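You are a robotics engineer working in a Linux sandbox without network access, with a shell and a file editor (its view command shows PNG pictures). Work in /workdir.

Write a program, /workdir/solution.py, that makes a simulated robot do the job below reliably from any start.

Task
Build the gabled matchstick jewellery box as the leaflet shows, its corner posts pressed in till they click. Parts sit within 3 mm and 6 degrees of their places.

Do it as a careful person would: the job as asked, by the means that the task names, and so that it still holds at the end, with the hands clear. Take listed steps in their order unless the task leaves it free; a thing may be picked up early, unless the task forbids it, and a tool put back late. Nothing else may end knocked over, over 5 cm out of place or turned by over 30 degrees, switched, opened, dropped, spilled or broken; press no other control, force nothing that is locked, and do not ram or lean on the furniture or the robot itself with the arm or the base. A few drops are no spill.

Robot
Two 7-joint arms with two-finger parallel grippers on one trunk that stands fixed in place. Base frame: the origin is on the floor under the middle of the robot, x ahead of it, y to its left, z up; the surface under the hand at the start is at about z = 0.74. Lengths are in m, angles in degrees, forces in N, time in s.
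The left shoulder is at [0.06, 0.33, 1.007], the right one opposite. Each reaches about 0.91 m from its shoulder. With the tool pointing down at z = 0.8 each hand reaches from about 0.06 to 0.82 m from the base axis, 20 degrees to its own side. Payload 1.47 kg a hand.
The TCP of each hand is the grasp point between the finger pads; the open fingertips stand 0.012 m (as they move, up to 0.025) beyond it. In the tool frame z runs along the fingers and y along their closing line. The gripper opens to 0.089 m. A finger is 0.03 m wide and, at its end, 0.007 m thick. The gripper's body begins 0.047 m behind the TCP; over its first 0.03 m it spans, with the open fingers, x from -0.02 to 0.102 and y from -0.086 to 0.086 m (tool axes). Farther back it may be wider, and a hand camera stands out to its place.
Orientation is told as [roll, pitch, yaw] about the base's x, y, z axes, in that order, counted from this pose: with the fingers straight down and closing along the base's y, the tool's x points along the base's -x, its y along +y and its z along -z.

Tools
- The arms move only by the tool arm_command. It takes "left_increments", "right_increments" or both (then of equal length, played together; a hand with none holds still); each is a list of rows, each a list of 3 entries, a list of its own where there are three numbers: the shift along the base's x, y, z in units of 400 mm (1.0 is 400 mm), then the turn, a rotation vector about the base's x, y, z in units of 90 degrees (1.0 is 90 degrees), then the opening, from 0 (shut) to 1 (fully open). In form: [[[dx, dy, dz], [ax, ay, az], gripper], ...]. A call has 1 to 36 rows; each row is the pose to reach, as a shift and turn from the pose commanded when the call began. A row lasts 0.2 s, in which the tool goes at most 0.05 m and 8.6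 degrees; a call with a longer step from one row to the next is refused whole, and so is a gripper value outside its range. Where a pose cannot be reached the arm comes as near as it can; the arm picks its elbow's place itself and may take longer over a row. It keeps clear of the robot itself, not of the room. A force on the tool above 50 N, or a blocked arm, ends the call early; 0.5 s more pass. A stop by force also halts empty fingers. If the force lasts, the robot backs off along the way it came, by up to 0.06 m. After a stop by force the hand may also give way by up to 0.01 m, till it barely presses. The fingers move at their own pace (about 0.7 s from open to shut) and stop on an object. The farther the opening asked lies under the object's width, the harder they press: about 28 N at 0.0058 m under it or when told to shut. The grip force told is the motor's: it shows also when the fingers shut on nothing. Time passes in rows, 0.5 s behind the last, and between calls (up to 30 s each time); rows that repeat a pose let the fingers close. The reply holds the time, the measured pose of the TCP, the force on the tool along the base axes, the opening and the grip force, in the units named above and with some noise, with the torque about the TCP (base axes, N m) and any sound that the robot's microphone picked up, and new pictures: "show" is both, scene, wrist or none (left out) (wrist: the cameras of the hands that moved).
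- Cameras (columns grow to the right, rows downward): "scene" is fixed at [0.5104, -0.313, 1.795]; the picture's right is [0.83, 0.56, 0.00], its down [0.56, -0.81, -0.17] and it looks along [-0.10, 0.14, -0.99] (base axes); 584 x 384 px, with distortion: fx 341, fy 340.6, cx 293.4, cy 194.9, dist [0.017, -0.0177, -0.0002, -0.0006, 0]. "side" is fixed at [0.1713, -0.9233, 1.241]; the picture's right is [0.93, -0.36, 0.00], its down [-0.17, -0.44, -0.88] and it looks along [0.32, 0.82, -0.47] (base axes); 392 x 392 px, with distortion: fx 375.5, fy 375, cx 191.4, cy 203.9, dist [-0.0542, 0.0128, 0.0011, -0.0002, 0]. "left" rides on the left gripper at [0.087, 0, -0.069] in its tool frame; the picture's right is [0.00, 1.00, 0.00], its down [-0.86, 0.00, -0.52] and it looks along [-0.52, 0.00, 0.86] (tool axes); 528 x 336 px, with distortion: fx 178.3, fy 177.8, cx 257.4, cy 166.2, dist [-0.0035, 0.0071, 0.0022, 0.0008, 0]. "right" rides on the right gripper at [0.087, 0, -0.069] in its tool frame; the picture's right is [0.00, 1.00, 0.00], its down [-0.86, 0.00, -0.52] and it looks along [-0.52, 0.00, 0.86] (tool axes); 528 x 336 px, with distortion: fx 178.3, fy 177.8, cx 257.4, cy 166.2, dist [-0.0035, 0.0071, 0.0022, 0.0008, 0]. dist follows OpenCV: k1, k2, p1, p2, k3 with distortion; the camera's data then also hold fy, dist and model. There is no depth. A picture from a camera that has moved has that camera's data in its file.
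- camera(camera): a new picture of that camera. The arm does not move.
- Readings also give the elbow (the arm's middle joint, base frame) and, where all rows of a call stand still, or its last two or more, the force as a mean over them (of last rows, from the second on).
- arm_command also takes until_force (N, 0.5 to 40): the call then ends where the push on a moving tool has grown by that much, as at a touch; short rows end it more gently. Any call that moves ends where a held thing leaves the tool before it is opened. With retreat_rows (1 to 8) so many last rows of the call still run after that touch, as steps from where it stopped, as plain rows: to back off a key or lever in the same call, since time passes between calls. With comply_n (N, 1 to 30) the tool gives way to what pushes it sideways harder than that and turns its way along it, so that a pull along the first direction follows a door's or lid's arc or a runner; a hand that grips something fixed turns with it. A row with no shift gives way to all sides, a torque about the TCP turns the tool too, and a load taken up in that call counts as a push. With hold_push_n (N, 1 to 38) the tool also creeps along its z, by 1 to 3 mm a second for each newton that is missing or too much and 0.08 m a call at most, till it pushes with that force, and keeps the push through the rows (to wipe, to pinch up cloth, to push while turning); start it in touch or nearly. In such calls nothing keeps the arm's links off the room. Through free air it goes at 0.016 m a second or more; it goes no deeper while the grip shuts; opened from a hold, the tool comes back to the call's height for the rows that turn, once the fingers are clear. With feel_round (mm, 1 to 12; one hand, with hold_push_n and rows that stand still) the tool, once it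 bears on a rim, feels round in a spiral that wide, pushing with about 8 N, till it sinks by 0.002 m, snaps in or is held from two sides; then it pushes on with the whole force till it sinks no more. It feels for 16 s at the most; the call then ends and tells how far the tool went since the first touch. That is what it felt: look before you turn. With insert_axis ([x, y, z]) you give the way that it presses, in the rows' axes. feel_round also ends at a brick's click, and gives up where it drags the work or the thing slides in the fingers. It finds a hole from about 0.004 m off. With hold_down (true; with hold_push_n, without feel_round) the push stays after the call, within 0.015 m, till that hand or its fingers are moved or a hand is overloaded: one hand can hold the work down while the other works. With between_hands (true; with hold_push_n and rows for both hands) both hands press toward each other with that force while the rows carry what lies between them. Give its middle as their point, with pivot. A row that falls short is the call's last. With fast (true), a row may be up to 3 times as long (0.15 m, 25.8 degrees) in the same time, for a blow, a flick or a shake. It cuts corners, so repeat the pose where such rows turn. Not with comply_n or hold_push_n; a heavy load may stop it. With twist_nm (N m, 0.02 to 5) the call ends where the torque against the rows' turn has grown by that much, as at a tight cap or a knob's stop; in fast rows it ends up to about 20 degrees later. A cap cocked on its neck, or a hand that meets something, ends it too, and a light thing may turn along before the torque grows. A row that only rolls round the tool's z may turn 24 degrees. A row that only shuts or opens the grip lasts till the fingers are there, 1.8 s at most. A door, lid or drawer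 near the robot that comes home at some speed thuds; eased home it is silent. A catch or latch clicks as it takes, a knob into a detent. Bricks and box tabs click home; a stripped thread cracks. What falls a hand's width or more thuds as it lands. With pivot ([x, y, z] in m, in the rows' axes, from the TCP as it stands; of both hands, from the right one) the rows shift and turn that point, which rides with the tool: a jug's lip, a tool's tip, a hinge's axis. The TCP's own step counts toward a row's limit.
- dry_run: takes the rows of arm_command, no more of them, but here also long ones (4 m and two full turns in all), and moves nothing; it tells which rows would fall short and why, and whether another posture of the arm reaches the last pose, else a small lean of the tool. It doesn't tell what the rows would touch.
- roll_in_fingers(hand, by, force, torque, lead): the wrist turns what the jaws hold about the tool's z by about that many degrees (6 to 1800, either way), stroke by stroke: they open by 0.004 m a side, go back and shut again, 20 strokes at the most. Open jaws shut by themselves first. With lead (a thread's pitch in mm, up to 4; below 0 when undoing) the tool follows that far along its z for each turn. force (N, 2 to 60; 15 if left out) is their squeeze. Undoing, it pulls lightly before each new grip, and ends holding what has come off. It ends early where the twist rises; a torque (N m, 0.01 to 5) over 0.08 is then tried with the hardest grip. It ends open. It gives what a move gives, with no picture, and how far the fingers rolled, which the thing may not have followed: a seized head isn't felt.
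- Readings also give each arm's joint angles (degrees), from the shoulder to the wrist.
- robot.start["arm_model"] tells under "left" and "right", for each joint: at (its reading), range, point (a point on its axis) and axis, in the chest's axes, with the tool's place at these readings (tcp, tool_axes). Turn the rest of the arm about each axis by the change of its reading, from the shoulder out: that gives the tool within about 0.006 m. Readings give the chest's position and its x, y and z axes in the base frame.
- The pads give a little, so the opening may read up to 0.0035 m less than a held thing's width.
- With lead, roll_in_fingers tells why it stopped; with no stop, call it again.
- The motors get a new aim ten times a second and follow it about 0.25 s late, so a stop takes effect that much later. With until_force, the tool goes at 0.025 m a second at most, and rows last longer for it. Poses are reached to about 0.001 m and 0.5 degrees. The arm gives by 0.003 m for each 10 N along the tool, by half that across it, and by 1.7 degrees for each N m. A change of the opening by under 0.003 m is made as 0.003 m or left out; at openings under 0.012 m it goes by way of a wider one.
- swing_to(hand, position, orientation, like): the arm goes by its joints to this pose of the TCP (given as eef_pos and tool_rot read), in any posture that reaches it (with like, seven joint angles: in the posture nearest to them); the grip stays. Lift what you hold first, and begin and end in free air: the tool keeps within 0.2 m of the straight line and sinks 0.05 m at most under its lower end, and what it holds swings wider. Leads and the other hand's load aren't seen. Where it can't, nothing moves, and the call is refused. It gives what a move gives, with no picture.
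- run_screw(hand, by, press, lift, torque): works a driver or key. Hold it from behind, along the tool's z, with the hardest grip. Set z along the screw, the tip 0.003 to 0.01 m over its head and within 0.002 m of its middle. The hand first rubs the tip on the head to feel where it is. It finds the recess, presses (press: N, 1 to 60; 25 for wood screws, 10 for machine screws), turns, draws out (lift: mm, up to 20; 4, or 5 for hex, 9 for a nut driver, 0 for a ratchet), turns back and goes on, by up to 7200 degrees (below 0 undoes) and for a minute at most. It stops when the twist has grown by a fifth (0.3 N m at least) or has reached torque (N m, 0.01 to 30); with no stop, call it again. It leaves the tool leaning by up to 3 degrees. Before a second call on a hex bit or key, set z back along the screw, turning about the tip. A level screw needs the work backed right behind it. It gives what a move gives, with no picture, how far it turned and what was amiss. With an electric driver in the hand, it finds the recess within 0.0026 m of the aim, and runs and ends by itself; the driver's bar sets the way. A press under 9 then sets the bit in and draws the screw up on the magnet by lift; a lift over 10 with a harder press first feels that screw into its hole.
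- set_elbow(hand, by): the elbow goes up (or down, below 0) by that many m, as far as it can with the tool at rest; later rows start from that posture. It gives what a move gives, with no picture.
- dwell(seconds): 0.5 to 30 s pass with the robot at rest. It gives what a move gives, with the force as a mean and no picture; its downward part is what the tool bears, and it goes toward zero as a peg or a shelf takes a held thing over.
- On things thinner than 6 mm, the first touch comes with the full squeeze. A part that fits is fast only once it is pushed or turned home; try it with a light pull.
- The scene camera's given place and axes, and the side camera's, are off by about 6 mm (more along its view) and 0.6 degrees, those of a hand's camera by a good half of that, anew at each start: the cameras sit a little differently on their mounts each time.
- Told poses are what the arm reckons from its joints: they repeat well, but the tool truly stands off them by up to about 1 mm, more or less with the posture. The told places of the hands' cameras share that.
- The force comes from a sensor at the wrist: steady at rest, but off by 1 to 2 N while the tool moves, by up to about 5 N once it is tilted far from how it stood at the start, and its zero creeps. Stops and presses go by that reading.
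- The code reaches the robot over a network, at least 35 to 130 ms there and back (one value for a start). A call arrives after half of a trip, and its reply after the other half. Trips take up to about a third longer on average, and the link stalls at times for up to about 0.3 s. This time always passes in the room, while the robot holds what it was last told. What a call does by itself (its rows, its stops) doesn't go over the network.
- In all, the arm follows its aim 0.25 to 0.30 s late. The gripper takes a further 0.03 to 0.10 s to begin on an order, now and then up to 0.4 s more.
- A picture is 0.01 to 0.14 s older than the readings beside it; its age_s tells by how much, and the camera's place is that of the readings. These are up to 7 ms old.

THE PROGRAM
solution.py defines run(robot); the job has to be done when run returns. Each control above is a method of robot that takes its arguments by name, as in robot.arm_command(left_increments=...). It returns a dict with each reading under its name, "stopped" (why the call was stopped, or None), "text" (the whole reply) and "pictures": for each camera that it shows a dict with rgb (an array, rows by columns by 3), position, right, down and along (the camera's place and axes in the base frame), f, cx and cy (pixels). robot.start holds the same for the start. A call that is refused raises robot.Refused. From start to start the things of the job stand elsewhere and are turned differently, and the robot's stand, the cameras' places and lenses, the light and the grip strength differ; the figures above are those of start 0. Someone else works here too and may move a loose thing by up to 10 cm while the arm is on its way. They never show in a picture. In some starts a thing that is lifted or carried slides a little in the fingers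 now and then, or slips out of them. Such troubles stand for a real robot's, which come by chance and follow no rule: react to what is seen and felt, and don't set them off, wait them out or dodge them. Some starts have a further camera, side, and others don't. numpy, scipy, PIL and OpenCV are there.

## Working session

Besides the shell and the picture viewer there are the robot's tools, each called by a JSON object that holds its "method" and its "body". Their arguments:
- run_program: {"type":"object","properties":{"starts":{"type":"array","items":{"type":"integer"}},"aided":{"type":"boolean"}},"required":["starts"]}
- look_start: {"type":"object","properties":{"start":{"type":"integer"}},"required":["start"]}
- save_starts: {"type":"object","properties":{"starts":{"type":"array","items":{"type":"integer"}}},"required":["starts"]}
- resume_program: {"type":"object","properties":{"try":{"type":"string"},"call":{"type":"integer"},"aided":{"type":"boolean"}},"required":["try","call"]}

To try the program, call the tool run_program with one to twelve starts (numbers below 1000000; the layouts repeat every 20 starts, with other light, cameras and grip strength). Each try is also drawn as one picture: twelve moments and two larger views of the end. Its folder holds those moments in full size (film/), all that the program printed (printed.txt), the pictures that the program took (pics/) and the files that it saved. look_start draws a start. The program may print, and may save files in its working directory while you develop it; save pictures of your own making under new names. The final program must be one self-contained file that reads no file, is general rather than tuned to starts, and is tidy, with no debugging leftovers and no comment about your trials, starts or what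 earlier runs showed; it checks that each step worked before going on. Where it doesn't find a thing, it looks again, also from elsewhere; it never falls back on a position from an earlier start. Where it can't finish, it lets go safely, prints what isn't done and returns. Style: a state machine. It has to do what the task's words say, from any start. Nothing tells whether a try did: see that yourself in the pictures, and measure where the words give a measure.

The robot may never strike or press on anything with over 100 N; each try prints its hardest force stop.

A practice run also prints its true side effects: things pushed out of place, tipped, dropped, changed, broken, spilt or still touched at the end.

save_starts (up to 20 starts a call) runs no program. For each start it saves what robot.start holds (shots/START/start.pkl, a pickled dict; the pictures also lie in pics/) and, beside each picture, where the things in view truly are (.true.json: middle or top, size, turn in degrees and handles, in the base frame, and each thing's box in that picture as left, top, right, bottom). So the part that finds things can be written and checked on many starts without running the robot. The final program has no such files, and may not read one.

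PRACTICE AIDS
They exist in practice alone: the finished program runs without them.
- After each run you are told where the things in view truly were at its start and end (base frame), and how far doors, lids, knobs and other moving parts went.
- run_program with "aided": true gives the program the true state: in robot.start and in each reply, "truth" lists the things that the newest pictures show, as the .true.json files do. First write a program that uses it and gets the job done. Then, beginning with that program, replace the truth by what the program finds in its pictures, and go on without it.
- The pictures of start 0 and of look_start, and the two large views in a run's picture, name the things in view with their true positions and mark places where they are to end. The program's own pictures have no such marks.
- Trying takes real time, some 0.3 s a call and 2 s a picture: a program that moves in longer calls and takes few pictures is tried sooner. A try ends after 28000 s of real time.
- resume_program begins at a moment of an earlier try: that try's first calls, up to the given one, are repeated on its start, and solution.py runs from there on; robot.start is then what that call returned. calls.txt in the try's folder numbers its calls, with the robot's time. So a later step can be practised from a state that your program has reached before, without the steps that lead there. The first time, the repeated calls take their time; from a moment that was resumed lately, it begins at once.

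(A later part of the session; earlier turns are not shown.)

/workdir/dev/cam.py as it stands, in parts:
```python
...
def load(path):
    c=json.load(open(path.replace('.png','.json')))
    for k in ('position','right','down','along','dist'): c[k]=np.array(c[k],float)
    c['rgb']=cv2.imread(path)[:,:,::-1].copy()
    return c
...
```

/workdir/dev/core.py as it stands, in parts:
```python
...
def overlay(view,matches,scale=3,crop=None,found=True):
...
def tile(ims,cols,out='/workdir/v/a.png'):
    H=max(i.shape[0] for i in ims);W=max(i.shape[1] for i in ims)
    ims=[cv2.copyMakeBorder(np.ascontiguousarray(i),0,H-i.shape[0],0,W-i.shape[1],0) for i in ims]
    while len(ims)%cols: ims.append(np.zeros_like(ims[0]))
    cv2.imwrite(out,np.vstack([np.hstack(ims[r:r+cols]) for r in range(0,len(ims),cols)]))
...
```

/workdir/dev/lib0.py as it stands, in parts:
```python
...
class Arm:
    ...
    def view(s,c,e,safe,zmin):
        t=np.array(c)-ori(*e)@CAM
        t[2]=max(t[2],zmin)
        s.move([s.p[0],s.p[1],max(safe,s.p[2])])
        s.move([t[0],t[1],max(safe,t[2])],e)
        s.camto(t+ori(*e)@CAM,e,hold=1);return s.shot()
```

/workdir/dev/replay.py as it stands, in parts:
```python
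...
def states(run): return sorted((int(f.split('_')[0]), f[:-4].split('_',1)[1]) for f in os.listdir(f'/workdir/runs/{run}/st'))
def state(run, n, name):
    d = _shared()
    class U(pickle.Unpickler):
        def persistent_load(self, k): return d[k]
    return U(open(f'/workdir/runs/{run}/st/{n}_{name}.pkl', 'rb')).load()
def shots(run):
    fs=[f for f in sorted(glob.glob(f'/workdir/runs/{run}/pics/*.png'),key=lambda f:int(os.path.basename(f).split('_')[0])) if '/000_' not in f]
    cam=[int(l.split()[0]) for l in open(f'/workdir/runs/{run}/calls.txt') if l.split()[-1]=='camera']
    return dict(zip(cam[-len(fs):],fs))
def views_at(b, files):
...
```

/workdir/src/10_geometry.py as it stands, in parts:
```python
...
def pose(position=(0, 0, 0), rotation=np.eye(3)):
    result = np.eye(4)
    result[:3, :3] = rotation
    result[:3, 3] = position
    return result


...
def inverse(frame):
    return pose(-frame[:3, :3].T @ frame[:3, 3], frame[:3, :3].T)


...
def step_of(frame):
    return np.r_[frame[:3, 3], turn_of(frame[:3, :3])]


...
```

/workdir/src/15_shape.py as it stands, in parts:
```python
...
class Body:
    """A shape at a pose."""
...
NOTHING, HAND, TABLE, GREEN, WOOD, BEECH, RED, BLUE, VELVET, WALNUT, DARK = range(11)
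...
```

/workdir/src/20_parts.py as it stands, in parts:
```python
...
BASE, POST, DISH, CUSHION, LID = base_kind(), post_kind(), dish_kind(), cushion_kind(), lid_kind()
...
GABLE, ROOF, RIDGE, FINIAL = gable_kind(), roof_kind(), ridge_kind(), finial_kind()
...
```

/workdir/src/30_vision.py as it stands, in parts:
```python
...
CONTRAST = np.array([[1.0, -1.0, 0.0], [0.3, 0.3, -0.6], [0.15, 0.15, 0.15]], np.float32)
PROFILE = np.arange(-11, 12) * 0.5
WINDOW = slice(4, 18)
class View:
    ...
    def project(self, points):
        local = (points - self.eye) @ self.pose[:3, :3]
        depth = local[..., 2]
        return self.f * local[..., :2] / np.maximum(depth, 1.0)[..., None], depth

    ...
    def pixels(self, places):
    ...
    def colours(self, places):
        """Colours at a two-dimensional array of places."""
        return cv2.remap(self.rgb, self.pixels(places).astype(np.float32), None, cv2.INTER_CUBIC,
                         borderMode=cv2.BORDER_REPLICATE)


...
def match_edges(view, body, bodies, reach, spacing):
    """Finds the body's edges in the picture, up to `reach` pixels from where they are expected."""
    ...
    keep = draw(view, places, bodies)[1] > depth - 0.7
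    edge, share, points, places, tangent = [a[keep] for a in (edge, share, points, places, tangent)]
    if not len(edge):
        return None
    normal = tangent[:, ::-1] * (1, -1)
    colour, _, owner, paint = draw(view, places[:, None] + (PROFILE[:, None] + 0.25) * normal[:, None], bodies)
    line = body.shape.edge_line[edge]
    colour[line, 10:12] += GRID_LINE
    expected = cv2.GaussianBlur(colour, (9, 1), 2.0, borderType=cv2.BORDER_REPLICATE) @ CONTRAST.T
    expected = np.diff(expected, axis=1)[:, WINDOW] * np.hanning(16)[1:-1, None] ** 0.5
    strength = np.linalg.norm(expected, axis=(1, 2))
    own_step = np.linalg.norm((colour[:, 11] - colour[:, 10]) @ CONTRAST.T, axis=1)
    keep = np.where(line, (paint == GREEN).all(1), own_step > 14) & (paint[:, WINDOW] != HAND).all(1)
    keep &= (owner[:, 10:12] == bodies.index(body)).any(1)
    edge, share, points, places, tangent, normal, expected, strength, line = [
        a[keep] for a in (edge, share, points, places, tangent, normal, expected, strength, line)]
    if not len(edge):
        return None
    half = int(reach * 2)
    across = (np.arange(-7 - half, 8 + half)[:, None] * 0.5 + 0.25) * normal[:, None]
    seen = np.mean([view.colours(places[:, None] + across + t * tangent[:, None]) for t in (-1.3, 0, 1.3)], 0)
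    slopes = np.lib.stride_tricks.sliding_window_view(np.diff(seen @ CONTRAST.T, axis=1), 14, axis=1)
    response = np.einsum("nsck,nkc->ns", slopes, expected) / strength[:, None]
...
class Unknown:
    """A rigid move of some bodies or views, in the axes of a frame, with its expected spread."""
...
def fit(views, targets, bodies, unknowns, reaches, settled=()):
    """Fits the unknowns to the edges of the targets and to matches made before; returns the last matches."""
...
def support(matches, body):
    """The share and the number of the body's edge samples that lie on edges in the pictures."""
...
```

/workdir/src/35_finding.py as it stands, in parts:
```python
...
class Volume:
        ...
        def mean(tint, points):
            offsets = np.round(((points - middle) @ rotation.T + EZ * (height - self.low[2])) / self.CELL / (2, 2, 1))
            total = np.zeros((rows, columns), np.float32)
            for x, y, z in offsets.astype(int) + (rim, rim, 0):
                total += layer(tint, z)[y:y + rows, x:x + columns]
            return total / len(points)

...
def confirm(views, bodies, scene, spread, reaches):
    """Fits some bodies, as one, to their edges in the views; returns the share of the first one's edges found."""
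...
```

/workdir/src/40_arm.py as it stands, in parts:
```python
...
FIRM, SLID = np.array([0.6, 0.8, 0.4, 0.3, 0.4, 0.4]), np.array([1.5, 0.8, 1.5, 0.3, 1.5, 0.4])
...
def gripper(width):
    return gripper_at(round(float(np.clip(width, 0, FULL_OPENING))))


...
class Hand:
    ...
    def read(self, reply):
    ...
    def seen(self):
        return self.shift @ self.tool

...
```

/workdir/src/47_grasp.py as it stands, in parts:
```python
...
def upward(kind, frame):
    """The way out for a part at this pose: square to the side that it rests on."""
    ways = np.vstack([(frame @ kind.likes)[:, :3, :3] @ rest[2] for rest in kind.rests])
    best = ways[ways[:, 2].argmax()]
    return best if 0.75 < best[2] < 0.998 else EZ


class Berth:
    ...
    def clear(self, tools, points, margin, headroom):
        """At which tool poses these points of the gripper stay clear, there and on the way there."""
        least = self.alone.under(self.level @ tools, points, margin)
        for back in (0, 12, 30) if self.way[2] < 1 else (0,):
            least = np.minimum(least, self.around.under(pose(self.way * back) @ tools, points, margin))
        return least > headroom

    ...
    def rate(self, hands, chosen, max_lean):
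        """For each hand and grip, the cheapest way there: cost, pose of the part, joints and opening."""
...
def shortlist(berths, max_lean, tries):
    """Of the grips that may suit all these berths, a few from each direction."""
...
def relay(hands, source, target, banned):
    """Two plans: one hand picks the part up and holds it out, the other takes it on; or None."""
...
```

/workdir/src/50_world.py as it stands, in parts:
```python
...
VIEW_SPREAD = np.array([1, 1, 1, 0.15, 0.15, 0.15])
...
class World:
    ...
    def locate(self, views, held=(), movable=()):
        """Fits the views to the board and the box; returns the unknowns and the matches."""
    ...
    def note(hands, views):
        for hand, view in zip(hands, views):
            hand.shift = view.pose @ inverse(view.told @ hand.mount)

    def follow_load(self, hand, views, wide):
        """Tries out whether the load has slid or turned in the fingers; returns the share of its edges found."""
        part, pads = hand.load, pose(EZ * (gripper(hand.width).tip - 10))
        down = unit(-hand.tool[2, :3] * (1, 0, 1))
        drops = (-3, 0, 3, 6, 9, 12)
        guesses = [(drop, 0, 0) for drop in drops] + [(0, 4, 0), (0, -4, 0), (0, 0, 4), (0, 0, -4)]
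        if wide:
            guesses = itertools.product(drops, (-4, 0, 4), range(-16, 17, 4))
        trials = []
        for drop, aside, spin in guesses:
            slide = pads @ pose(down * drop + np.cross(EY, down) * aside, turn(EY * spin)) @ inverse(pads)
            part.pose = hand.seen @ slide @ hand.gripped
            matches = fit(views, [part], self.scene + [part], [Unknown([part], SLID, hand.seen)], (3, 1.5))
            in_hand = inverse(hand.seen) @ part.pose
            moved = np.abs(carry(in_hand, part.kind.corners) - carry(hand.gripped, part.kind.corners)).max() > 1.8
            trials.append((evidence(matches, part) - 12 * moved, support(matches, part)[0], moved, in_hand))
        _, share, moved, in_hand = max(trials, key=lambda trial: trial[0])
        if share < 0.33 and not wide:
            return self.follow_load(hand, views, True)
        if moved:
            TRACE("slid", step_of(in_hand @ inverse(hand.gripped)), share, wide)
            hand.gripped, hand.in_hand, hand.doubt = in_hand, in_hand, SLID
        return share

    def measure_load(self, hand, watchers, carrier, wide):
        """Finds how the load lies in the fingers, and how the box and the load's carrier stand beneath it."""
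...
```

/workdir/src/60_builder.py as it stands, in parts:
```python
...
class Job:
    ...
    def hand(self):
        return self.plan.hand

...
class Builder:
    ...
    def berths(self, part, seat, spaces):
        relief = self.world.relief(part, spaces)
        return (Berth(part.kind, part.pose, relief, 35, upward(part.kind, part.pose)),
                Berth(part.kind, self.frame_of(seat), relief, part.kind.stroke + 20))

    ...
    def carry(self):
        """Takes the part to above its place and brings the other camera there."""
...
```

View /workdir/v/a.png

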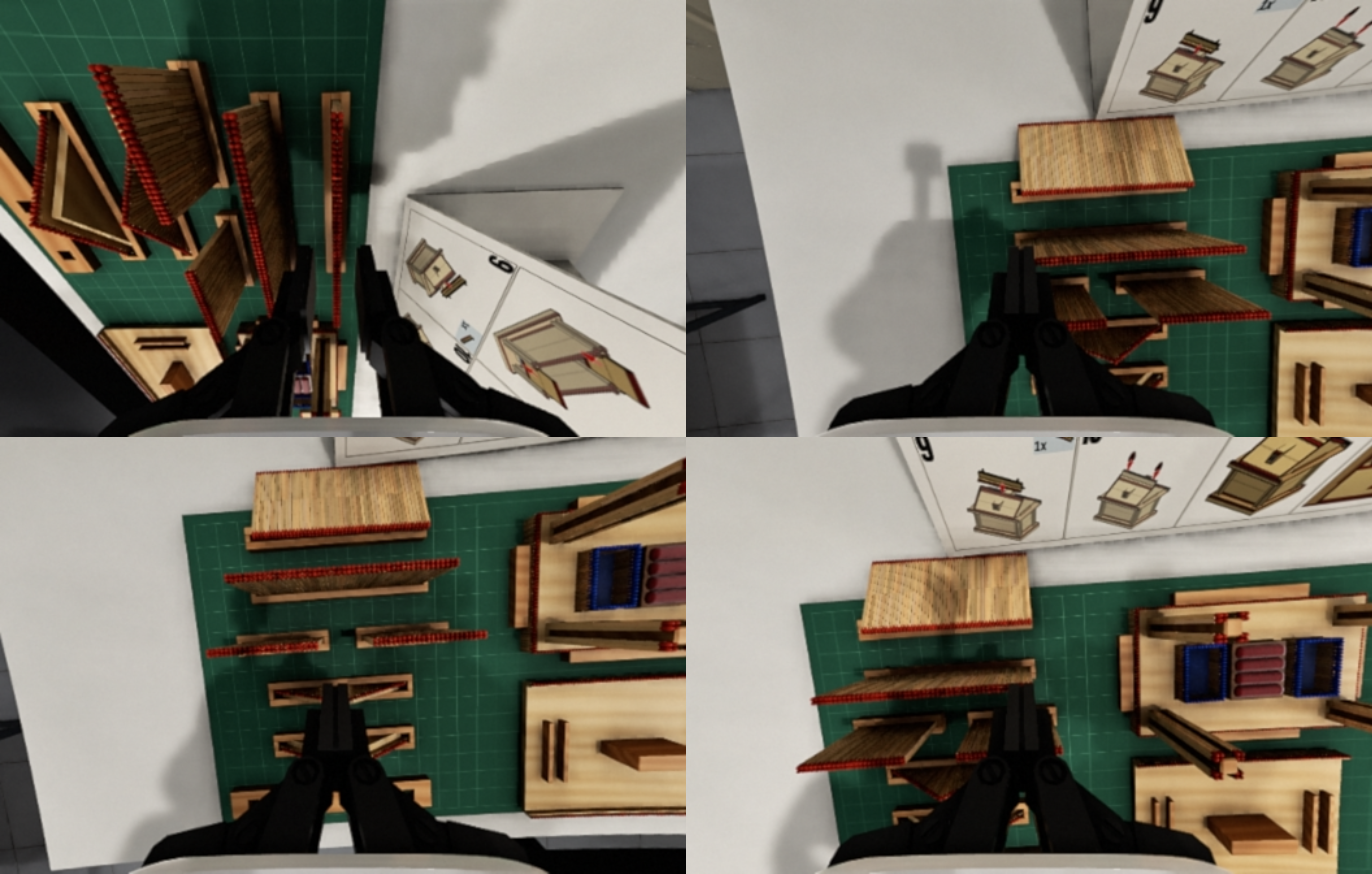

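```bash
cd /workdir
cat > /tmp/a.py <<'E'
exec(open('/workdir/dev/replay.py').read())
# ridge height on the mat from survey views
for run in ('019_start0','019_start5','019_start7'):
    b=state(run,53,'choose'); w=b.world
    sh=shots(run); fs=[f for n,f in sh.items() if n<=53 and 'scene' not in f]
    vs=[]
    for f in fs:
        hs,v=views_at(b,[f]); v[0].hands=[Body(gripper(0).from_camera,hs[0].tool)]; vs+=v
    for v in vs: fit([v],[w.board],w.scene,[Unknown([v],VIEW_SPREAD/2)],(2,2))
    out=[]
    for p in w.loose:
        if p.kind in (RIDGE,ROOF,LID,FINIAL,CUSHION,DISH):
            z=p.pose[2,3]; s=confirm(vs,[p],w.scene,np.array([1,1,3,.05,.05,1]),(2,2,1.5))
            out.append('%s %.2f(%.2f)'%(p.kind.name[:4],p.pose[2,3]-z,s))
    print(run,out)
E
python /tmp/a.py
cat > /tmp/b.py <<'E'
exec(open('/workdir/dev/replay.py').read())
b=state('019_start0',1014,'choose'); w=b.world
part=[p for p in w.loose if p.kind is RIDGE][0]; seat=b.steps[7][0]
print(part.pose.round(2), upward(RIDGE,part.pose))
src,tg=b.berths(part,seat,())
print(src.usable.any(0).sum(), tg.usable.any(0).sum())
here,there=[x.rate(w.hands,shortlist([x],52,6),52) for x in (src,tg)]
print(len(here),len(there), sorted({(h.name,src.grips.groups[g]) for h,g in here}))
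print(relay(w.hands,src,tg,()))
E
python /tmp/b.py
```

```text
019_start0 ['lid 0.02(0.90)', 'roof 0.80(0.98)', 'roof 0.14(0.96)', 'cush 0.24(0.94)', 'dish -0.23(0.94)', 'dish -0.74(0.95)', 'ridg 1.34(0.96)', 'fini 0.06(0.84)', 'fini -0.69(0.74)']
019_start5 ['lid 0.03(0.91)', 'roof 0.57(0.97)', 'roof 0.01(0.97)', 'cush 0.02(0.96)', 'dish -0.31(0.98)', 'dish -0.31(0.92)', 'ridg 0.67(0.94)', 'fini 0.23(0.84)', 'fini 0.54(0.84)']
019_start7 ['lid -0.00(0.89)', 'roof 0.50(0.98)', 'roof 0.16(0.97)', 'cush 0.34(0.96)', 'dish -0.31(0.95)', 'dish -0.44(0.95)', 'ridg 1.06(0.93)', 'fini -0.94(0.96)', 'fini 0.18(0.81)']
[[ -0.22   0.1    0.97 439.48]
 [  0.02   1.    -0.09 -84.33]
 [ -0.97  -0.    -0.22 763.57]
 [  0.     0.     0.     1.  ]] [-0.07  0.01  1.  ]
822 1982
0 378 []
None
```

```bash
cd /workdir && cat > dev/bench_measure.py <<'E'
# replays all in-hand measurements of some runs and compares them with the logged truth
exec(open('/workdir/dev/replay.py').read())
import re
def nums(s): return np.array([float(x) for x in re.findall(r'-?\d+\.?\d*(?:e-?\d+)?',s)])
EV=[]
def TRACE(tag,*a):
    if tag=='slid': EV.append('slid(%s|%.2f)'%(a[0][[0,2,4]].round(1),a[1]))
    if tag=='measure': EV.append('%.2f/%d'%support(a[2],a[1]))
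only=[k.replace('_',' ') for k in sys.argv[1].split(',')] if sys.argv[1]!='all' else None
errs=[]
for run in sys.argv[2:]:
    log=open(f'/workdir/runs/{run}/log.txt').read().split('\n'); sh=shots(run); st=states(run)
    for i,(n,name) in enumerate(st):
        if name!='align': continue
        b=state(run,n,name); job=b.job; w=b.world
        if only and job.part.kind.name not in only: continue
        end=min([m for m,_ in st if m>n]+[10**6])
        fs=[f for m,f in sh.items() if n<m<=end]; k=len(job.watchers)
        j=[x for x,l in enumerate(log) if l.startswith('#%d '%n) and ' align' in l][0]
        lines=[]
        for l in log[j+1:]:
            if l.startswith('#'): break
            if l.strip().startswith('measure'): lines.append(l)
        for g,l in enumerate(lines):
            def look(hands,movable=()):
                hs,vs=views_at(b,fs[g*k:g*k+k]); job.part.pose=job.hand.seen@job.hand.in_hand
                u,m=w.locate(vs,[job.part],movable); w.note(hs,vs); return vs,u,m
            w.look=look; EV.clear()
            w.measure_load(job.hand,job.watchers,job.carrier,False)
            off=job.part.middle-carry(job.goal,job.part.kind.middle)
            old=nums(re.search(r'off \[(.*?)\]',l)[1]); t=re.search(r'true-seen \[(.*?)\]',l)
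            e=off-(old+nums(t[1])) if t else None
            if t: errs.append(e)
            if only or (t and (np.abs(e).max()>2 or np.abs(nums(t[1])).max()>2)) or np.abs(off-old).max()>1 or len(EV)>1:
                print(run[4:],n,g,job.part.kind.name,' '.join(EV),'new-old',(off-old).round(1),'err',e.round(1) if t else '',flush=True)
errs=np.array(errs); print(len(errs),'median',np.median(np.abs(errs),0),'>2mm',(np.abs(errs).max(1)>2).sum())
E
time python dev/bench_measure.py cushion,dish 019_start0 019_start5 019_start7 019_start9; python - <<'E'
import json,glob
for s in (0,5,7,2,13):
    f=glob.glob(f'/workdir/shots/{s}/**/*scene*.true.json',recursive=True)[0]
    t=json.load(open(f)); t=t if isinstance(t,list) else t.get('things',t)
    print(s,sorted({x['name'] for x in t}))
E
```

```text
start0 286 0 dish 0.50/141 new-old [-0. -0. -0.] err [-0.7 -0.7 -0.8]
start0 286 1 dish 0.33/74 new-old [-0.1  0.  -0.1] err [ 0.3  0.  -1. ]
start0 329 0 dish 0.42/155 new-old [-0.  -0.1 -0. ] err [-0.1 -0.9 -0.2]
start0 329 1 dish 0.38/121 new-old [-0. -0.  0.] err [ 0.2 -0.7 -0.7]
start0 375 0 cushion 0.49/81 new-old [-0.1 -0.1  0.1] err [-0.3 -0.8 -0.7]
start0 375 1 cushion slid([-5.6  7.8 13.2]|0.48) 0.36/41 new-old [ 0.1  0.7 -1.8] err [-0.2  0.1 -8.4]
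start0 375 2 cushion slid([-5.6  6.3 12.1]|0.38) 0.31/49 new-old [-1.2  3.3 -8.2] err [ -1.3  -0.8 -13.2]
start0 402 0 cushion slid([-4.9 -0.4 -0.6]|0.38) 0.40/55 new-old [-0.4  0.1 -0.2] err [-0.7  1.6 -3.5]
start0 412 0 cushion 0.33/45 new-old [-0.3  0.4 -1.7] err [-0.8 -0.4 -1.9]
start0 412 1 cushion slid([ 0.4 -3.7  0.7]|0.35) 0.19/18 new-old [-0.3 -6.7  4.3] err [-0.6 -0.8 -0.5]
start0 412 2 cushion slid([-0.2  9.   0. ]|0.35) 0.36/35 new-old [ 0.1 -0.7 -5.7] err [-0.4 -1.2 -9.6]
start0 412 3 cushion slid([ 3.2 -4.8 -7.5]|0.31) 0.27/31 new-old [-0.9 -1.2 -0.5] err [-0.6 -0.5 -2.5]
start5 259 0 dish 0.51/182 new-old [-0.  0.  0.] err [-0.6  0.  -0.7]
start5 259 1 dish 0.36/108 new-old [-0.   0.2 -0. ] err [-0.5 -0.1 -0.5]
start5 302 0 dish 0.47/166 new-old [-0.  0. -0.] err [-0.  -0.5 -0.6]
start5 302 1 dish 0.36/124 new-old [-0.1  0.1 -0.1] err [-0.8 -0.9 -0.6]
start5 347 0 cushion 0.52/80 new-old [-0.   0.1 -0. ] err [-0.7 -0.2 -0.5]
start5 347 1 cushion 0.38/52 new-old [-0.   0.2 -0.2] err [-0.7 -0.  -0.8]
start7 248 0 dish 0.48/150 new-old [-0.1  0.  -0.1] err [ 0.3  0.3 -0.5]
start7 248 1 dish 0.32/70 new-old [0.  0.1 0. ] err [ 0.   1.  -0.9]
start7 312 0 dish 0.51/146 new-old [-0.2  0.1 -0.1] err [-0.4  0.8 -1. ]
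start7 312 1 dish 0.42/109 new-old [-0.  0.  0.] err [ 0.9  0.4 -0.7]
start7 354 0 cushion 0.54/83 new-old [-0.   0.   0.1] err [ 0.1  0.6 -1. ]
start7 354 1 cushion slid([-1.   2.   4.4]|0.44) 0.45/52 new-old [ 0.  -0.4 -0.4] err [-0.4  1.1 -3.4]
start7 354 2 cushion 0.50/71 new-old [ 0.  -0.1 -0.1] err [-0.6  0.9 -2.8]
start9 294 0 dish 0.49/163 new-old [-0.  0. -0.] err [-0.  -0.2 -1.1]
start9 294 1 dish slid([-0.4  4.4 -0.1]|0.54) 0.53/137 new-old [-0.  0.  0.] err [-0.   0.7 -0.7]
start9 294 2 dish 0.51/143 new-old [ 0. -0. -0.] err [ 0.3 -0.1 -0.6]
start9 340 0 dish 0.54/159 new-old [-0.  0. -0.] err [ 0.4  0.  -0. ]
start9 340 1 dish 0.38/107 new-old [0.1 0.  0.1] err [ 0.4  0.  -0.7]
start9 384 0 cushion slid([ 0.1  4.5 -0.5]|0.67) 0.62/110 new-old [0. 0. 0.] err [-0.5 -0.4  0.1]
start9 384 1 cushion 0.52/86 new-old [-0. -0. -0.] err [-0.   0.3 -0.8]
32 median [0.39 0.51 0.78] >2mm 7
0 ['corner post', 'earring dish', 'end wall', 'finial', 'gable end', 'lid board', 'long wall', 'ridge', 'ring cushion', 'roof panel']
5 ['corner post', 'earring dish', 'end wall', 'finial', 'gable end', 'lid board', 'long wall', 'ridge', 'ring cushion', 'roof panel']
7 ['corner post', 'earring dish', 'end wall', 'finial', 'gable end', 'lid board', 'long wall', 'ridge', 'ring cushion', 'roof panel']
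2 ['corner post', 'earring dish', 'end wall', 'finial', 'gable end', 'lid board', 'long wall', 'ridge', 'ring cushion', 'roof panel']
13 ['corner post', 'earring dish', 'end wall', 'finial', 'gable end', 'lid board', 'long wall', 'ridge', 'ring cushion', 'roof panel']
real	1m14.653s
user	1m17.741s
sys	0m0.651s
```

```bash
cd /workdir && cp -r src /tmp/src_v2 && python - <<'E'
import re
p='src/30_vision.py'; s=open(p).read()
old=s[s.index("    expected = cv2.GaussianBlur(colour"):s.index("    edge, share, points, places, tangent, normal, expected, strength, line = [")]
new='''    lit = view.colours(places[:, None] + PROFILE[WINDOW, None] * normal[:, None]).mean((1, 2))
    colour *= np.clip(1.3 * lit / colour[:, WINDOW].mean((1, 2)), 0.2, 1)[:, None, None]
    expected = cv2.GaussianBlur(colour, (9, 1), 2.0, borderType=cv2.BORDER_REPLICATE) @ CONTRAST.T
    expected = np.diff(expected, axis=1)[:, WINDOW] * np.hanning(16)[1:-1, None] ** 0.5
    strength = np.linalg.norm(expected, axis=(1, 2))
    own_step = np.linalg.norm((colour[:, 11] - colour[:, 10]) @ CONTRAST.T, axis=1)
    keep = np.where(line, (paint == GREEN).all(1), own_step > 12) & (paint[:, WINDOW] != HAND).all(1)
    keep &= (owner[:, 10:12] == bodies.index(body)).any(1)
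'''
s=s.replace(old,new); open(p,'w').write(s)
E
time python dev/bench_measure.py cushion,dish 019_start0 019_start5 019_start7 019_start9 | cut -c1-150
```

```text
start0 286 0 dish 0.62/175 new-old [-0.  -0.1 -0. ] err [-0.7 -0.8 -0.8]
start0 286 1 dish 0.52/121 new-old [-0.1 -0.1 -0. ] err [ 0.3 -0.1 -0.9]
start0 329 0 dish 0.59/218 new-old [-0.1  0.1  0. ] err [-0.2 -0.7 -0.2]
start0 329 1 dish 0.54/167 new-old [-0.  -0.1  0. ] err [ 0.2 -0.8 -0.7]
start0 375 0 cushion 0.52/77 new-old [-0.1 -0.1  0.1] err [-0.3 -0.8 -0.7]
start0 375 1 cushion slid([-1.3  3.9  4.2]|0.54) 0.42/35 new-old [ 0.1 -0.1  0.7] err [-0.2 -0.7 -5.9]
start0 375 2 cushion slid([ 0.3  3.4 -0.2]|0.49) 0.46/39 new-old [-0.4  3.1 -4.1] err [-0.5 -1.  -9.1]
start0 402 0 cushion slid([-4.7 -0.6 -0.9]|0.43) 0.48/62 new-old [-0.5 -0.2 -0.1] err [-0.8  1.3 -3.4]
start0 412 0 cushion slid([ 2.3 -1.9 -4.6]|0.52) 0.53/68 new-old [ 0.2  0.4 -0.5] err [-0.3 -0.4 -0.7]
start0 412 1 cushion 0.32/24 new-old [-0.3 -6.6  3.7] err [-0.6 -0.7 -1.1]
start0 412 2 cushion slid([-0.1  5.   0.5]|0.54) 0.49/30 new-old [ 0.1 -0.6 -2.9] err [-0.4 -1.1 -6.8]
start0 412 3 cushion slid([ 1.1 -4.5  0.1]|0.40) 0.31/22 new-old [-1.2 -1.9 -0.2] err [-0.9 -1.2 -2.2]
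start5 259 0 dish 0.69/247 new-old [-0.1 -0.1  0. ] err [-0.7 -0.1 -0.7]
start5 259 1 dish 0.52/145 new-old [-0.   0.3 -0. ] err [-0.5 -0.  -0.5]
start5 302 0 dish 0.64/223 new-old [-0.   0.2 -0. ] err [-0.  -0.3 -0.6]
start5 302 1 dish 0.60/181 new-old [-0.1  0.2 -0.1] err [-0.8 -0.8 -0.6]
start5 347 0 cushion 0.53/83 new-old [-0.   0.1  0. ] err [-0.7 -0.2 -0.5]
start5 347 1 cushion 0.40/52 new-old [-0.   0.1 -0.1] err [-0.7 -0.1 -0.7]
start7 248 0 dish 0.57/182 new-old [-0.1  0.1 -0.1] err [ 0.3  0.4 -0.5]
start7 248 1 dish 0.55/110 new-old [-0.1 -0.  -0.1] err [-0.1  0.9 -1. ]
start7 312 0 dish 0.58/172 new-old [-0.3  0.2 -0.2] err [-0.5  0.9 -1.1]
start7 312 1 dish 0.52/127 new-old [-0.1  0.   0. ] err [ 0.8  0.4 -0.7]
start7 354 0 cushion 0.53/82 new-old [-0.   0.   0.1] err [ 0.1  0.6 -1. ]
start7 354 1 cushion slid([-1.2  2.2  4.7]|0.53) 0.50/51 new-old [ 0.   0.1 -0.3] err [-0.4  1.6 -3.3]
start7 354 2 cushion 0.65/84 new-old [ 0.2 -0.1  0.4] err [-0.4  0.9 -2.3]
start9 294 0 dish 0.63/203 new-old [-0. -0. -0.] err [-0.  -0.2 -1.1]
start9 294 1 dish slid([-0.4  4.4 -0.1]|0.71) 0.72/184 new-old [ 0.  -0.1  0. ] err [ 0.   0.6 -0.7]
start9 294 2 dish 0.68/187 new-old [ 0.1 -0.1 -0. ] err [ 0.4 -0.2 -0.6]
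start9 340 0 dish 0.71/211 new-old [-0.1  0.2 -0.1] err [ 0.3  0.2 -0.1]
start9 340 1 dish 0.62/167 new-old [0.1 0.  0.1] err [ 0.4  0.  -0.7]
start9 384 0 cushion slid([ 0.1  4.5 -0.7]|0.75) 0.73/105 new-old [0. 0. 0.] err [-0.5 -0.4  0.1]
start9 384 1 cushion 0.60/70 new-old [ 0.  -0.   0.5] err [ 0.   0.3 -0.3]
32 median [0.36 0.63 0.71] >2mm 7
real	0m40.862s
user	0m44.225s
sys	0m0.547s
```

```bash
cd /workdir && cat > /tmp/a.py <<'E'
exec(open('/workdir/dev/replay.py').read())
ims=[]
for run,n in (('019_start0',375),('019_start7',354)):
    b=state(run,n,'align'); job=b.job; w=b.world; sh=shots(run)
    fs=[f for m,f in sh.items() if m>n][:4]
    for g in (0,1):
        hs,vs=views_at(b,fs[2*g:2*g+2]); job.part.pose=job.hand.seen@job.hand.in_hand
        u,m=w.locate(vs,[job.part]); w.note(hs,vs)
        if g==0:
            job.part.pose=job.hand.seen@job.hand.in_hand
            fit(vs,[job.part],w.scene+[job.part],[Unknown([job.part],FIRM,job.hand.seen)],(3,2,1.5)); job.hand.in_hand=inverse(job.hand.seen)@job.part.pose
        job.part.pose=job.hand.seen@job.hand.in_hand
        for v in vs:
            ms=[x for x in [match_edges(v,job.part,w.scene+[job.part]+v.hands,1.5,3)] if x]
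            keep=v.rgb.copy(); v.rgb=255*(v.rgb/255)**0.5
            c=v.pixels(v.project(job.part.middle)[0])
            ims.append(overlay(v,ms,4,(max(c[0]-50,0),max(c[1]-50,0),c[0]+50,c[1]+50)))
tile(ims,4)
E
python /tmp/a.py
```

```text
(no output)
```

View /workdir/v/a.png

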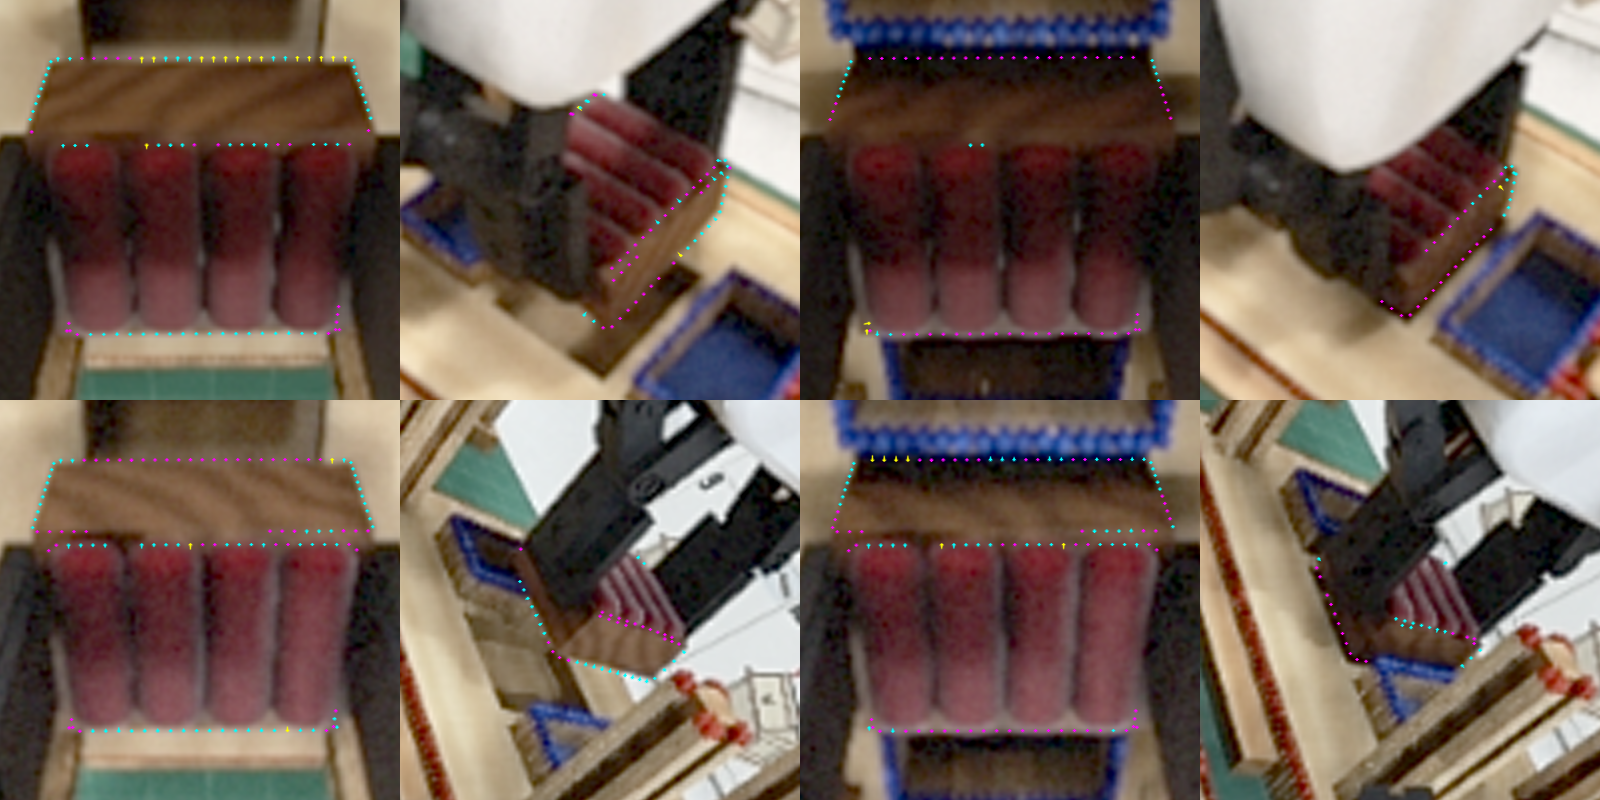

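```bash
cd /workdir && python - <<'E'
p='src/50_world.py'; s=open(p).read()
s=s.replace('''TRACE("slid", step_of(in_hand @ inverse(hand.gripped)), share, wide)''','''TRACE("slid", step_of(in_hand @ inverse(hand.gripped)), share, wide, max([t[:2] for t in trials if not t[2]], default=(0, 0)), max(t[0] for t in trials))''')
open(p,'w').write(s)
p='dev/bench_measure.py'; s=open(p).read()
s=s.replace("'slid(%s|%.2f)'%(a[0][[0,2,4]].round(1),a[1])","'slid(%s|%.2f ev %.0f; stay %.2f ev %.0f)'%(a[0][[0,2,4]].round(1),a[1],a[4]+12,a[3][1],a[3][0])")
open(p,'w').write(s)
E
(python dev/bench_measure.py all 019_start0 019_start5 > /tmp/m1.txt & python dev/bench_measure.py all 019_start7 019_start9 > /tmp/m2.txt; wait); cut -c1-170 /tmp/m1.txt /tmp/m2.txt
```

```text
start0 109 0 post slid([ 0.5 -0.3  1.9]|0.65 ev 105; stay 0.00 ev 0) 0.64/136 new-old [ 0.  -0.2 -0.7] err 
start0 130 0 post slid([ 1.  -4.3 -1. ]|0.49 ev 55; stay 0.32 ev 4) 0.62/135 new-old [-0.   0.2  0.1] err 
start0 151 0 post slid([ 0.1 -3.8  0.2]|0.51 ev 54; stay 0.38 ev 20) 0.54/105 new-old [-0.  -0.3 -0.3] err 
start0 375 1 cushion slid([-1.3  3.9  4.2]|0.54 ev 36; stay 0.25 ev -9) 0.42/35 new-old [ 0.1 -0.1  0.7] err [-0.2 -0.7 -5.9]
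start0 375 2 cushion slid([ 0.3  3.4 -0.2]|0.49 ev 29; stay 0.00 ev 0) 0.46/39 new-old [-0.4  3.1 -4.1] err [-0.5 -1.  -9.1]
start0 402 0 cushion slid([-4.7 -0.6 -0.9]|0.43 ev 21; stay 0.00 ev 0) 0.48/62 new-old [-0.5 -0.2 -0.1] err [-0.8  1.3 -3.4]
start0 412 0 cushion slid([ 2.3 -1.9 -4.6]|0.52 ev 38; stay 0.44 ev 24) 0.53/68 new-old [ 0.2  0.4 -0.5] err [-0.3 -0.4 -0.7]
start0 412 1 cushion 0.32/24 new-old [-0.3 -6.6  3.7] err [-0.6 -0.7 -1.1]
start0 412 2 cushion slid([-0.1  5.   0.5]|0.54 ev 20; stay 0.21 ev -12) 0.49/30 new-old [ 0.1 -0.6 -2.9] err [-0.4 -1.1 -6.8]
start0 412 3 cushion slid([ 1.1 -4.5  0.1]|0.40 ev 10; stay 0.00 ev 0) 0.31/22 new-old [-1.2 -1.9 -0.2] err [-0.9 -1.2 -2.2]
start0 470 0 long wall slid([ 0.4 -1.   0.2]|0.69 ev 226; stay 0.57 ev 160) 0.74/308 new-old [ 0.1 -0.1 -0.1] err [ 1.  -1.1  0.2]
start0 524 1 long wall 0.83/296 new-old [-1.  -0.3  0.3] err [-0.4 -1.6  0.1]
start0 618 0 end wall 0.63/97 new-old [-0.  -0.1  0. ] err [-0.3 -2.1 -0.6]
start0 667 0 end wall slid([-1.5  1.2  1.1]|0.72 ev 124; stay 0.72 ev 101) 0.75/155 new-old [ 0.2  0.  -0.3] err [ 0.3 -0.1 -0.7]
start5 66 1 post slid([-0.3  2.5  1.6]|0.67 ev 108; stay 0.00 ev 0) 0.71/152 new-old [-0.  -0.1 -0.4] err 
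start5 111 1 post slid([-3.1  2.2  4.1]|0.68 ev 100; stay 0.57 ev 65) 0.66/119 new-old [-0.1 -0.  -0.1] err 
51 median [0.41 0.72 0.58] >2mm 6
start7 66 0 post slid([-0.1 -0.6  0.5]|0.58 ev 80; stay 0.51 ev 59) 0.65/120 new-old [0.  0.1 0.1] err 
start7 114 0 post slid([-0.1  1.8 -0.6]|0.70 ev 121; stay 0.00 ev 0) 0.68/145 new-old [-0.  0. -0.] err 
start7 160 0 post slid([-0.8  0.4  0.4]|0.76 ev 116; stay 0.00 ev 0) 0.84/127 new-old [-0.3  0.  -0.4] err 
start7 354 1 cushion slid([-1.2  2.2  4.7]|0.53 ev 44; stay 0.41 ev 19) 0.50/51 new-old [ 0.   0.1 -0.3] err [-0.4  1.6 -3.3]
start7 354 2 cushion 0.65/84 new-old [ 0.2 -0.1  0.4] err [-0.4  0.9 -2.3]
start7 542 1 end wall slid([ 0.  -0.4 -0.5]|0.64 ev 85; stay 0.58 ev 70) 0.62/110 new-old [-0.1 -0.1 -0.1] err [-0.1  0.2 -0.1]
start7 626 0 lid slid([ 0.3 -0.5 -0.2]|0.86 ev 1273; stay 0.00 ev 0) 0.86/1381 new-old [ 0.1 -0.1  0. ] err [ 0.2 -0.1  0.1]
start7 709 0 gable slid([-0.6 -0.1  0.3]|0.84 ev 288; stay 0.43 ev 64) 0.84/315 new-old [-0.3  0.  -0. ] err [-0.6 -0.2 -0.2]
start7 744 0 roof panel slid([ 0.6 -0.5  0.5]|0.79 ev 333; stay 0.00 ev 0) 0.79/374 new-old [ 0.  -0.1  0.1] err [0.3 0.6 0.1]
start7 780 0 roof panel slid([ 0.7 -0.5  0. ]|0.86 ev 461; stay 0.00 ev 0) 0.86/494 new-old [0.  0.  0.1] err [0.1 0.7 0.8]
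start7 839 0 ridge slid([ 1.  -1.2 -0.3]|0.71 ev 342; stay 0.00 ev 0) 0.72/423 new-old [-0. -0.  0.] err [-1.1  0.9  0.8]
start7 911 1 finial slid([ 0.8 -2.9  3.8]|0.63 ev 19; stay 0.42 ev 7) 0.73/27 new-old [ 0.2  0.8 -0.1] err [-0.4  1.6 -0.5]
start9 198 1 post slid([-3.4  1.5  3.9]|0.69 ev 128; stay 0.67 ev 103) 0.68/155 new-old [ 0.  -0.   0.1] err 
start9 294 1 dish slid([-0.4  4.4 -0.1]|0.71 ev 150; stay 0.00 ev 0) 0.72/184 new-old [ 0.  -0.1  0. ] err [ 0.   0.6 -0.7]
start9 384 0 cushion slid([ 0.1  4.5 -0.7]|0.75 ev 91; stay 0.22 ev -18) 0.73/105 new-old [0. 0. 0.] err [-0.5 -0.4  0.1]
start9 463 0 long wall slid([ 3.6 -1.1  0.1]|0.69 ev 254; stay 0.65 ev 237) 0.68/315 new-old [0.5 3.7 0.2] err [ 0.8  3.9 -0.1]
start9 463 1 long wall slid([-3.6  0.8 -0.1]|0.76 ev 308; stay 0.68 ev 245) 0.76/356 new-old [0.5 0.1 0. ] err [1.2 0.3 0.1]
start9 680 1 gable 0.78/251 new-old [ 1.   0.1 -0. ] err [ 0.9  0.9 -1.1]
start9 696 0 gable 0.77/253 new-old [ 1.   0.1 -0.2] err [ 0.8  0.7 -0.7]
start9 816 0 ridge slid([-0.1  1.8  0.2]|0.72 ev 370; stay 0.68 ev 332) 0.70/430 new-old [ 0.  -0.   0.1] err [-0.3 -0.1  0.1]
73 median [0.36 0.3  0.29] >2mm 3
```

```bash
cd /workdir && sed -n '24,68p' runs/019_start0/log.txt | cut -c1-200; grep -A14 "^#111 " runs/019_start5/log.txt | cut -c1-200
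```

```text
#94 247s approach post right cost 0.2 lean 0/0 w 18 open 34/34 at [372. 141. 794.] to [ 611. -205.  767.]
    pick post share 0.86 col 0.13 off [ 0.18 -0.5   0.  ] [ 0.    0.   -0.19] shift [-2.15  1.08 -0.89]  005_pick.jpg
#101 259s grasp 
#104 269s carry 
#109 301s align watchers 2
    slid [ 1.19  0.7  -1.09  0.38  0.58 -0.13] 0.6160714285714286 False
    measure share 0.59 n 134 slide [ 0.4  0.  -0.4  0.1 -0.4 -0.1] off [-0.15  2.92 25.09] [0.2  0.4  0.39]  006_measure.jpg
    slid [ 0.4   0.26  0.23  0.16  1.56 -0.08] 0.6232558139534884 False
    measure share 0.62 n 141 slide [-0.1  0.   0.2  0.1  0.4 -0.1] off [ 0.12  0.63 10.79] [ 2.21  0.31 -0.1 ]  007_measure.jpg
#120 321s insert 
    insert h 9.02 F [-1.5 -0.4  3.9] M [-0.03  0.09  0.01] lat [ 0.03 -0.1 ]
    insert h 9.72 F [-0.2  0.2  0. ] M [-0.02 -0.02  0.  ] lat [-1.47 -0.01]
      #126 arm_command  ['the right tool went since the first touch: [-0.0003, -0.0029, -0.0041]']
    insert h 4.81 F [0.7 0.9 2.3] M [ 0.07 -0.03  0.  ] lat [-3.88 -4.09]
    insert h 4.81 F [-0.3  0.8  7. ] M [ 0.07  0.05 -0.01] lat [-3.98 -4.19]
#130 407s align watchers 2
    slid [-1.61  0.2  -4.24 -0.24 -0.56 -0.03] 0.5635593220338984 True
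    measure share 0.57 n 137 slide [ 0.5  0.1 -0.3 -0.1 -0.2 -0.1] off [-3.88 -5.49 16.58] [-1.2   0.28 -0.12]  008_measure.jpg
    slid [ 0.92 -0.11 -0.3  -0.09  1.   -0.09] 0.5545851528384279 False
    measure share 0.57 n 138 slide [ 0.5 -0.  -0.2  0.   0.7 -0.1] off [-0.13  1.71 12.01] [ 2.26 -0.17  0.01]  009_measure.jpg
    measure share 0.53 n 126 slide [ 0.3 -0.3 -0.1  0.2 -0.2 -0. ] off [-0.37 -0.64 11.94] [-0.92 -0.03 -0.05]  010_measure.jpg
#143 449s insert 
    insert h 9.86 F [-1.3 -0.3  4.1] M [-0.03  0.08 -0.01] lat [ 0.36 -0.2 ]
    insert h 9.76 F [0.6 0.7 2.4] M [ 0.02 -0.06  0.  ] lat [ 0.35 -0.21]
      #147 arm_command  ['the right tool went since the first touch: [-0.0022, -0.003, -0.0035]']
    insert h 6.16 F [-0.1 -0.7  0.8] M [ 0.01 -0.02  0.  ] lat [-4.54 -2.31]
      #150 arm_command stopped in row 5 (right hand): the force on the tool changed by as muc []
    insert h 6.06 F [-0.2 -0.3  0.6] M [0.   0.01 0.  ] lat [-4.14 -1.81]
#151 526s align watchers 2
    slid [-0.04  0.1  -3.81  0.15 -0.23  0.06] 0.4458874458874459 False
    measure share 0.48 n 108 slide [-0.7 -0.   0.2  0.1  0.7  0.1] off [-4.02 -2.08 16.71] [ 0.89 -0.09 -0.3 ]  011_measure.jpg
    measure share 0.46 n 99 slide [-0.3 -0.1 -0.1  0.   1.2  0.2] off [ 0.87  0.73 11.32] [ 0.53  0.05 -0.37]  012_measure.jpg
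#163 548s insert 
    insert h 8.92 F [-0.5  0.6  2.8] M [0.04 0.04 0.  ] lat [1.01 0.98]
    insert h 8.92 F [0.5 0.9 0.9] M [ 0.07 -0.01  0.  ] lat [0.4  0.68]
      #168 arm_command stopped in row 8 (right hand): it sank and bears again, or is held fro ['the right tool went since the first touch: [-0.0011, -0.0006, -0.0064]']
    insert h 1.82 F [0.  0.4 1.6] M [0.02 0.   0.01] lat [-0.4   0.65]
    insert h 1.72 F [-3.  -0.6  7.9] M [-0.04  0.17  0.01] lat [-0.19  0.75]
#169 587s release 
#173 597s press 
    press [0.  0.2 4. ] 2.4444596190280663
    press [-0.5  0.6 11.6] 2.044459619028089
      #178 arm_command  ['heard: snap']
    press [-3.6 -0.4 18.7] 0.9444596190280663
#179 612s verify 
#111 310s align watchers 2
    measure share 0.59 n 119 slide [-0.8  1.2  0.   0.3 -0.1  0.1] off [ 0.29 -0.59 23.49] [0.35 0.25 0.16]  006_measure.jpg
    slid [-3.66  1.07  2.61  0.29  4.02  0.07] 0.6 False
    measure share 0.59 n 123 slide [-0.4  0.   0.3  0.   0.1 -0. ] off [-1.16  0.24  9.29] [ 0.1  -4.23  0.14]  007_measure.jpg
    measure share 0.63 n 127 slide [ 0.2 -0.2 -0.6 -0.  -0.3  0. ] off [ 0.47 -0.08 12.53] [-0.08  0.55  0.11]  008_measure.jpg
#128 338s insert 
    insert h 7.50 F [0.  0.1 0. ] M [-0.01  0.    0.  ] lat [-0.62  0.21]
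    insert h 5.79 F [0.3 0.  0.4] M [-0.01  0.   -0.02] lat [-0.31  0.31]
    insert h 5.80 F [-1.3 -1.4  4.8] M [-0.08  0.1   0.  ] lat [-0.32  0.2 ]
    insert h -1.01 F [ 0.3 -0.3  1.3] M [ 0.   -0.05  0.  ] lat [0.16 0.11]
    insert h -1.31 F [-1.2 -1.9  6.1] M [-0.09  0.04  0.  ] lat [0.16 0.1 ]
#135 369s release 
#139 380s press 
    press [ 0.5 -0.4  4.3] 1.4572544293248484
    press [ 0.8 -0.5  9.2] 0.857254429324712
```

```bash
cd /workdir && python - <<'E'
import cv2,numpy as np
ims=[cv2.imread(f) for f in ('runs/019_start0/007_measure.jpg','runs/019_start0/010_measure.jpg','runs/019_start5/007_measure.jpg')]
im=np.vstack(ims); cv2.imwrite('v/a.png',(255*(im/255)**0.7).astype(np.uint8))
E
```

```text
(no output)
```

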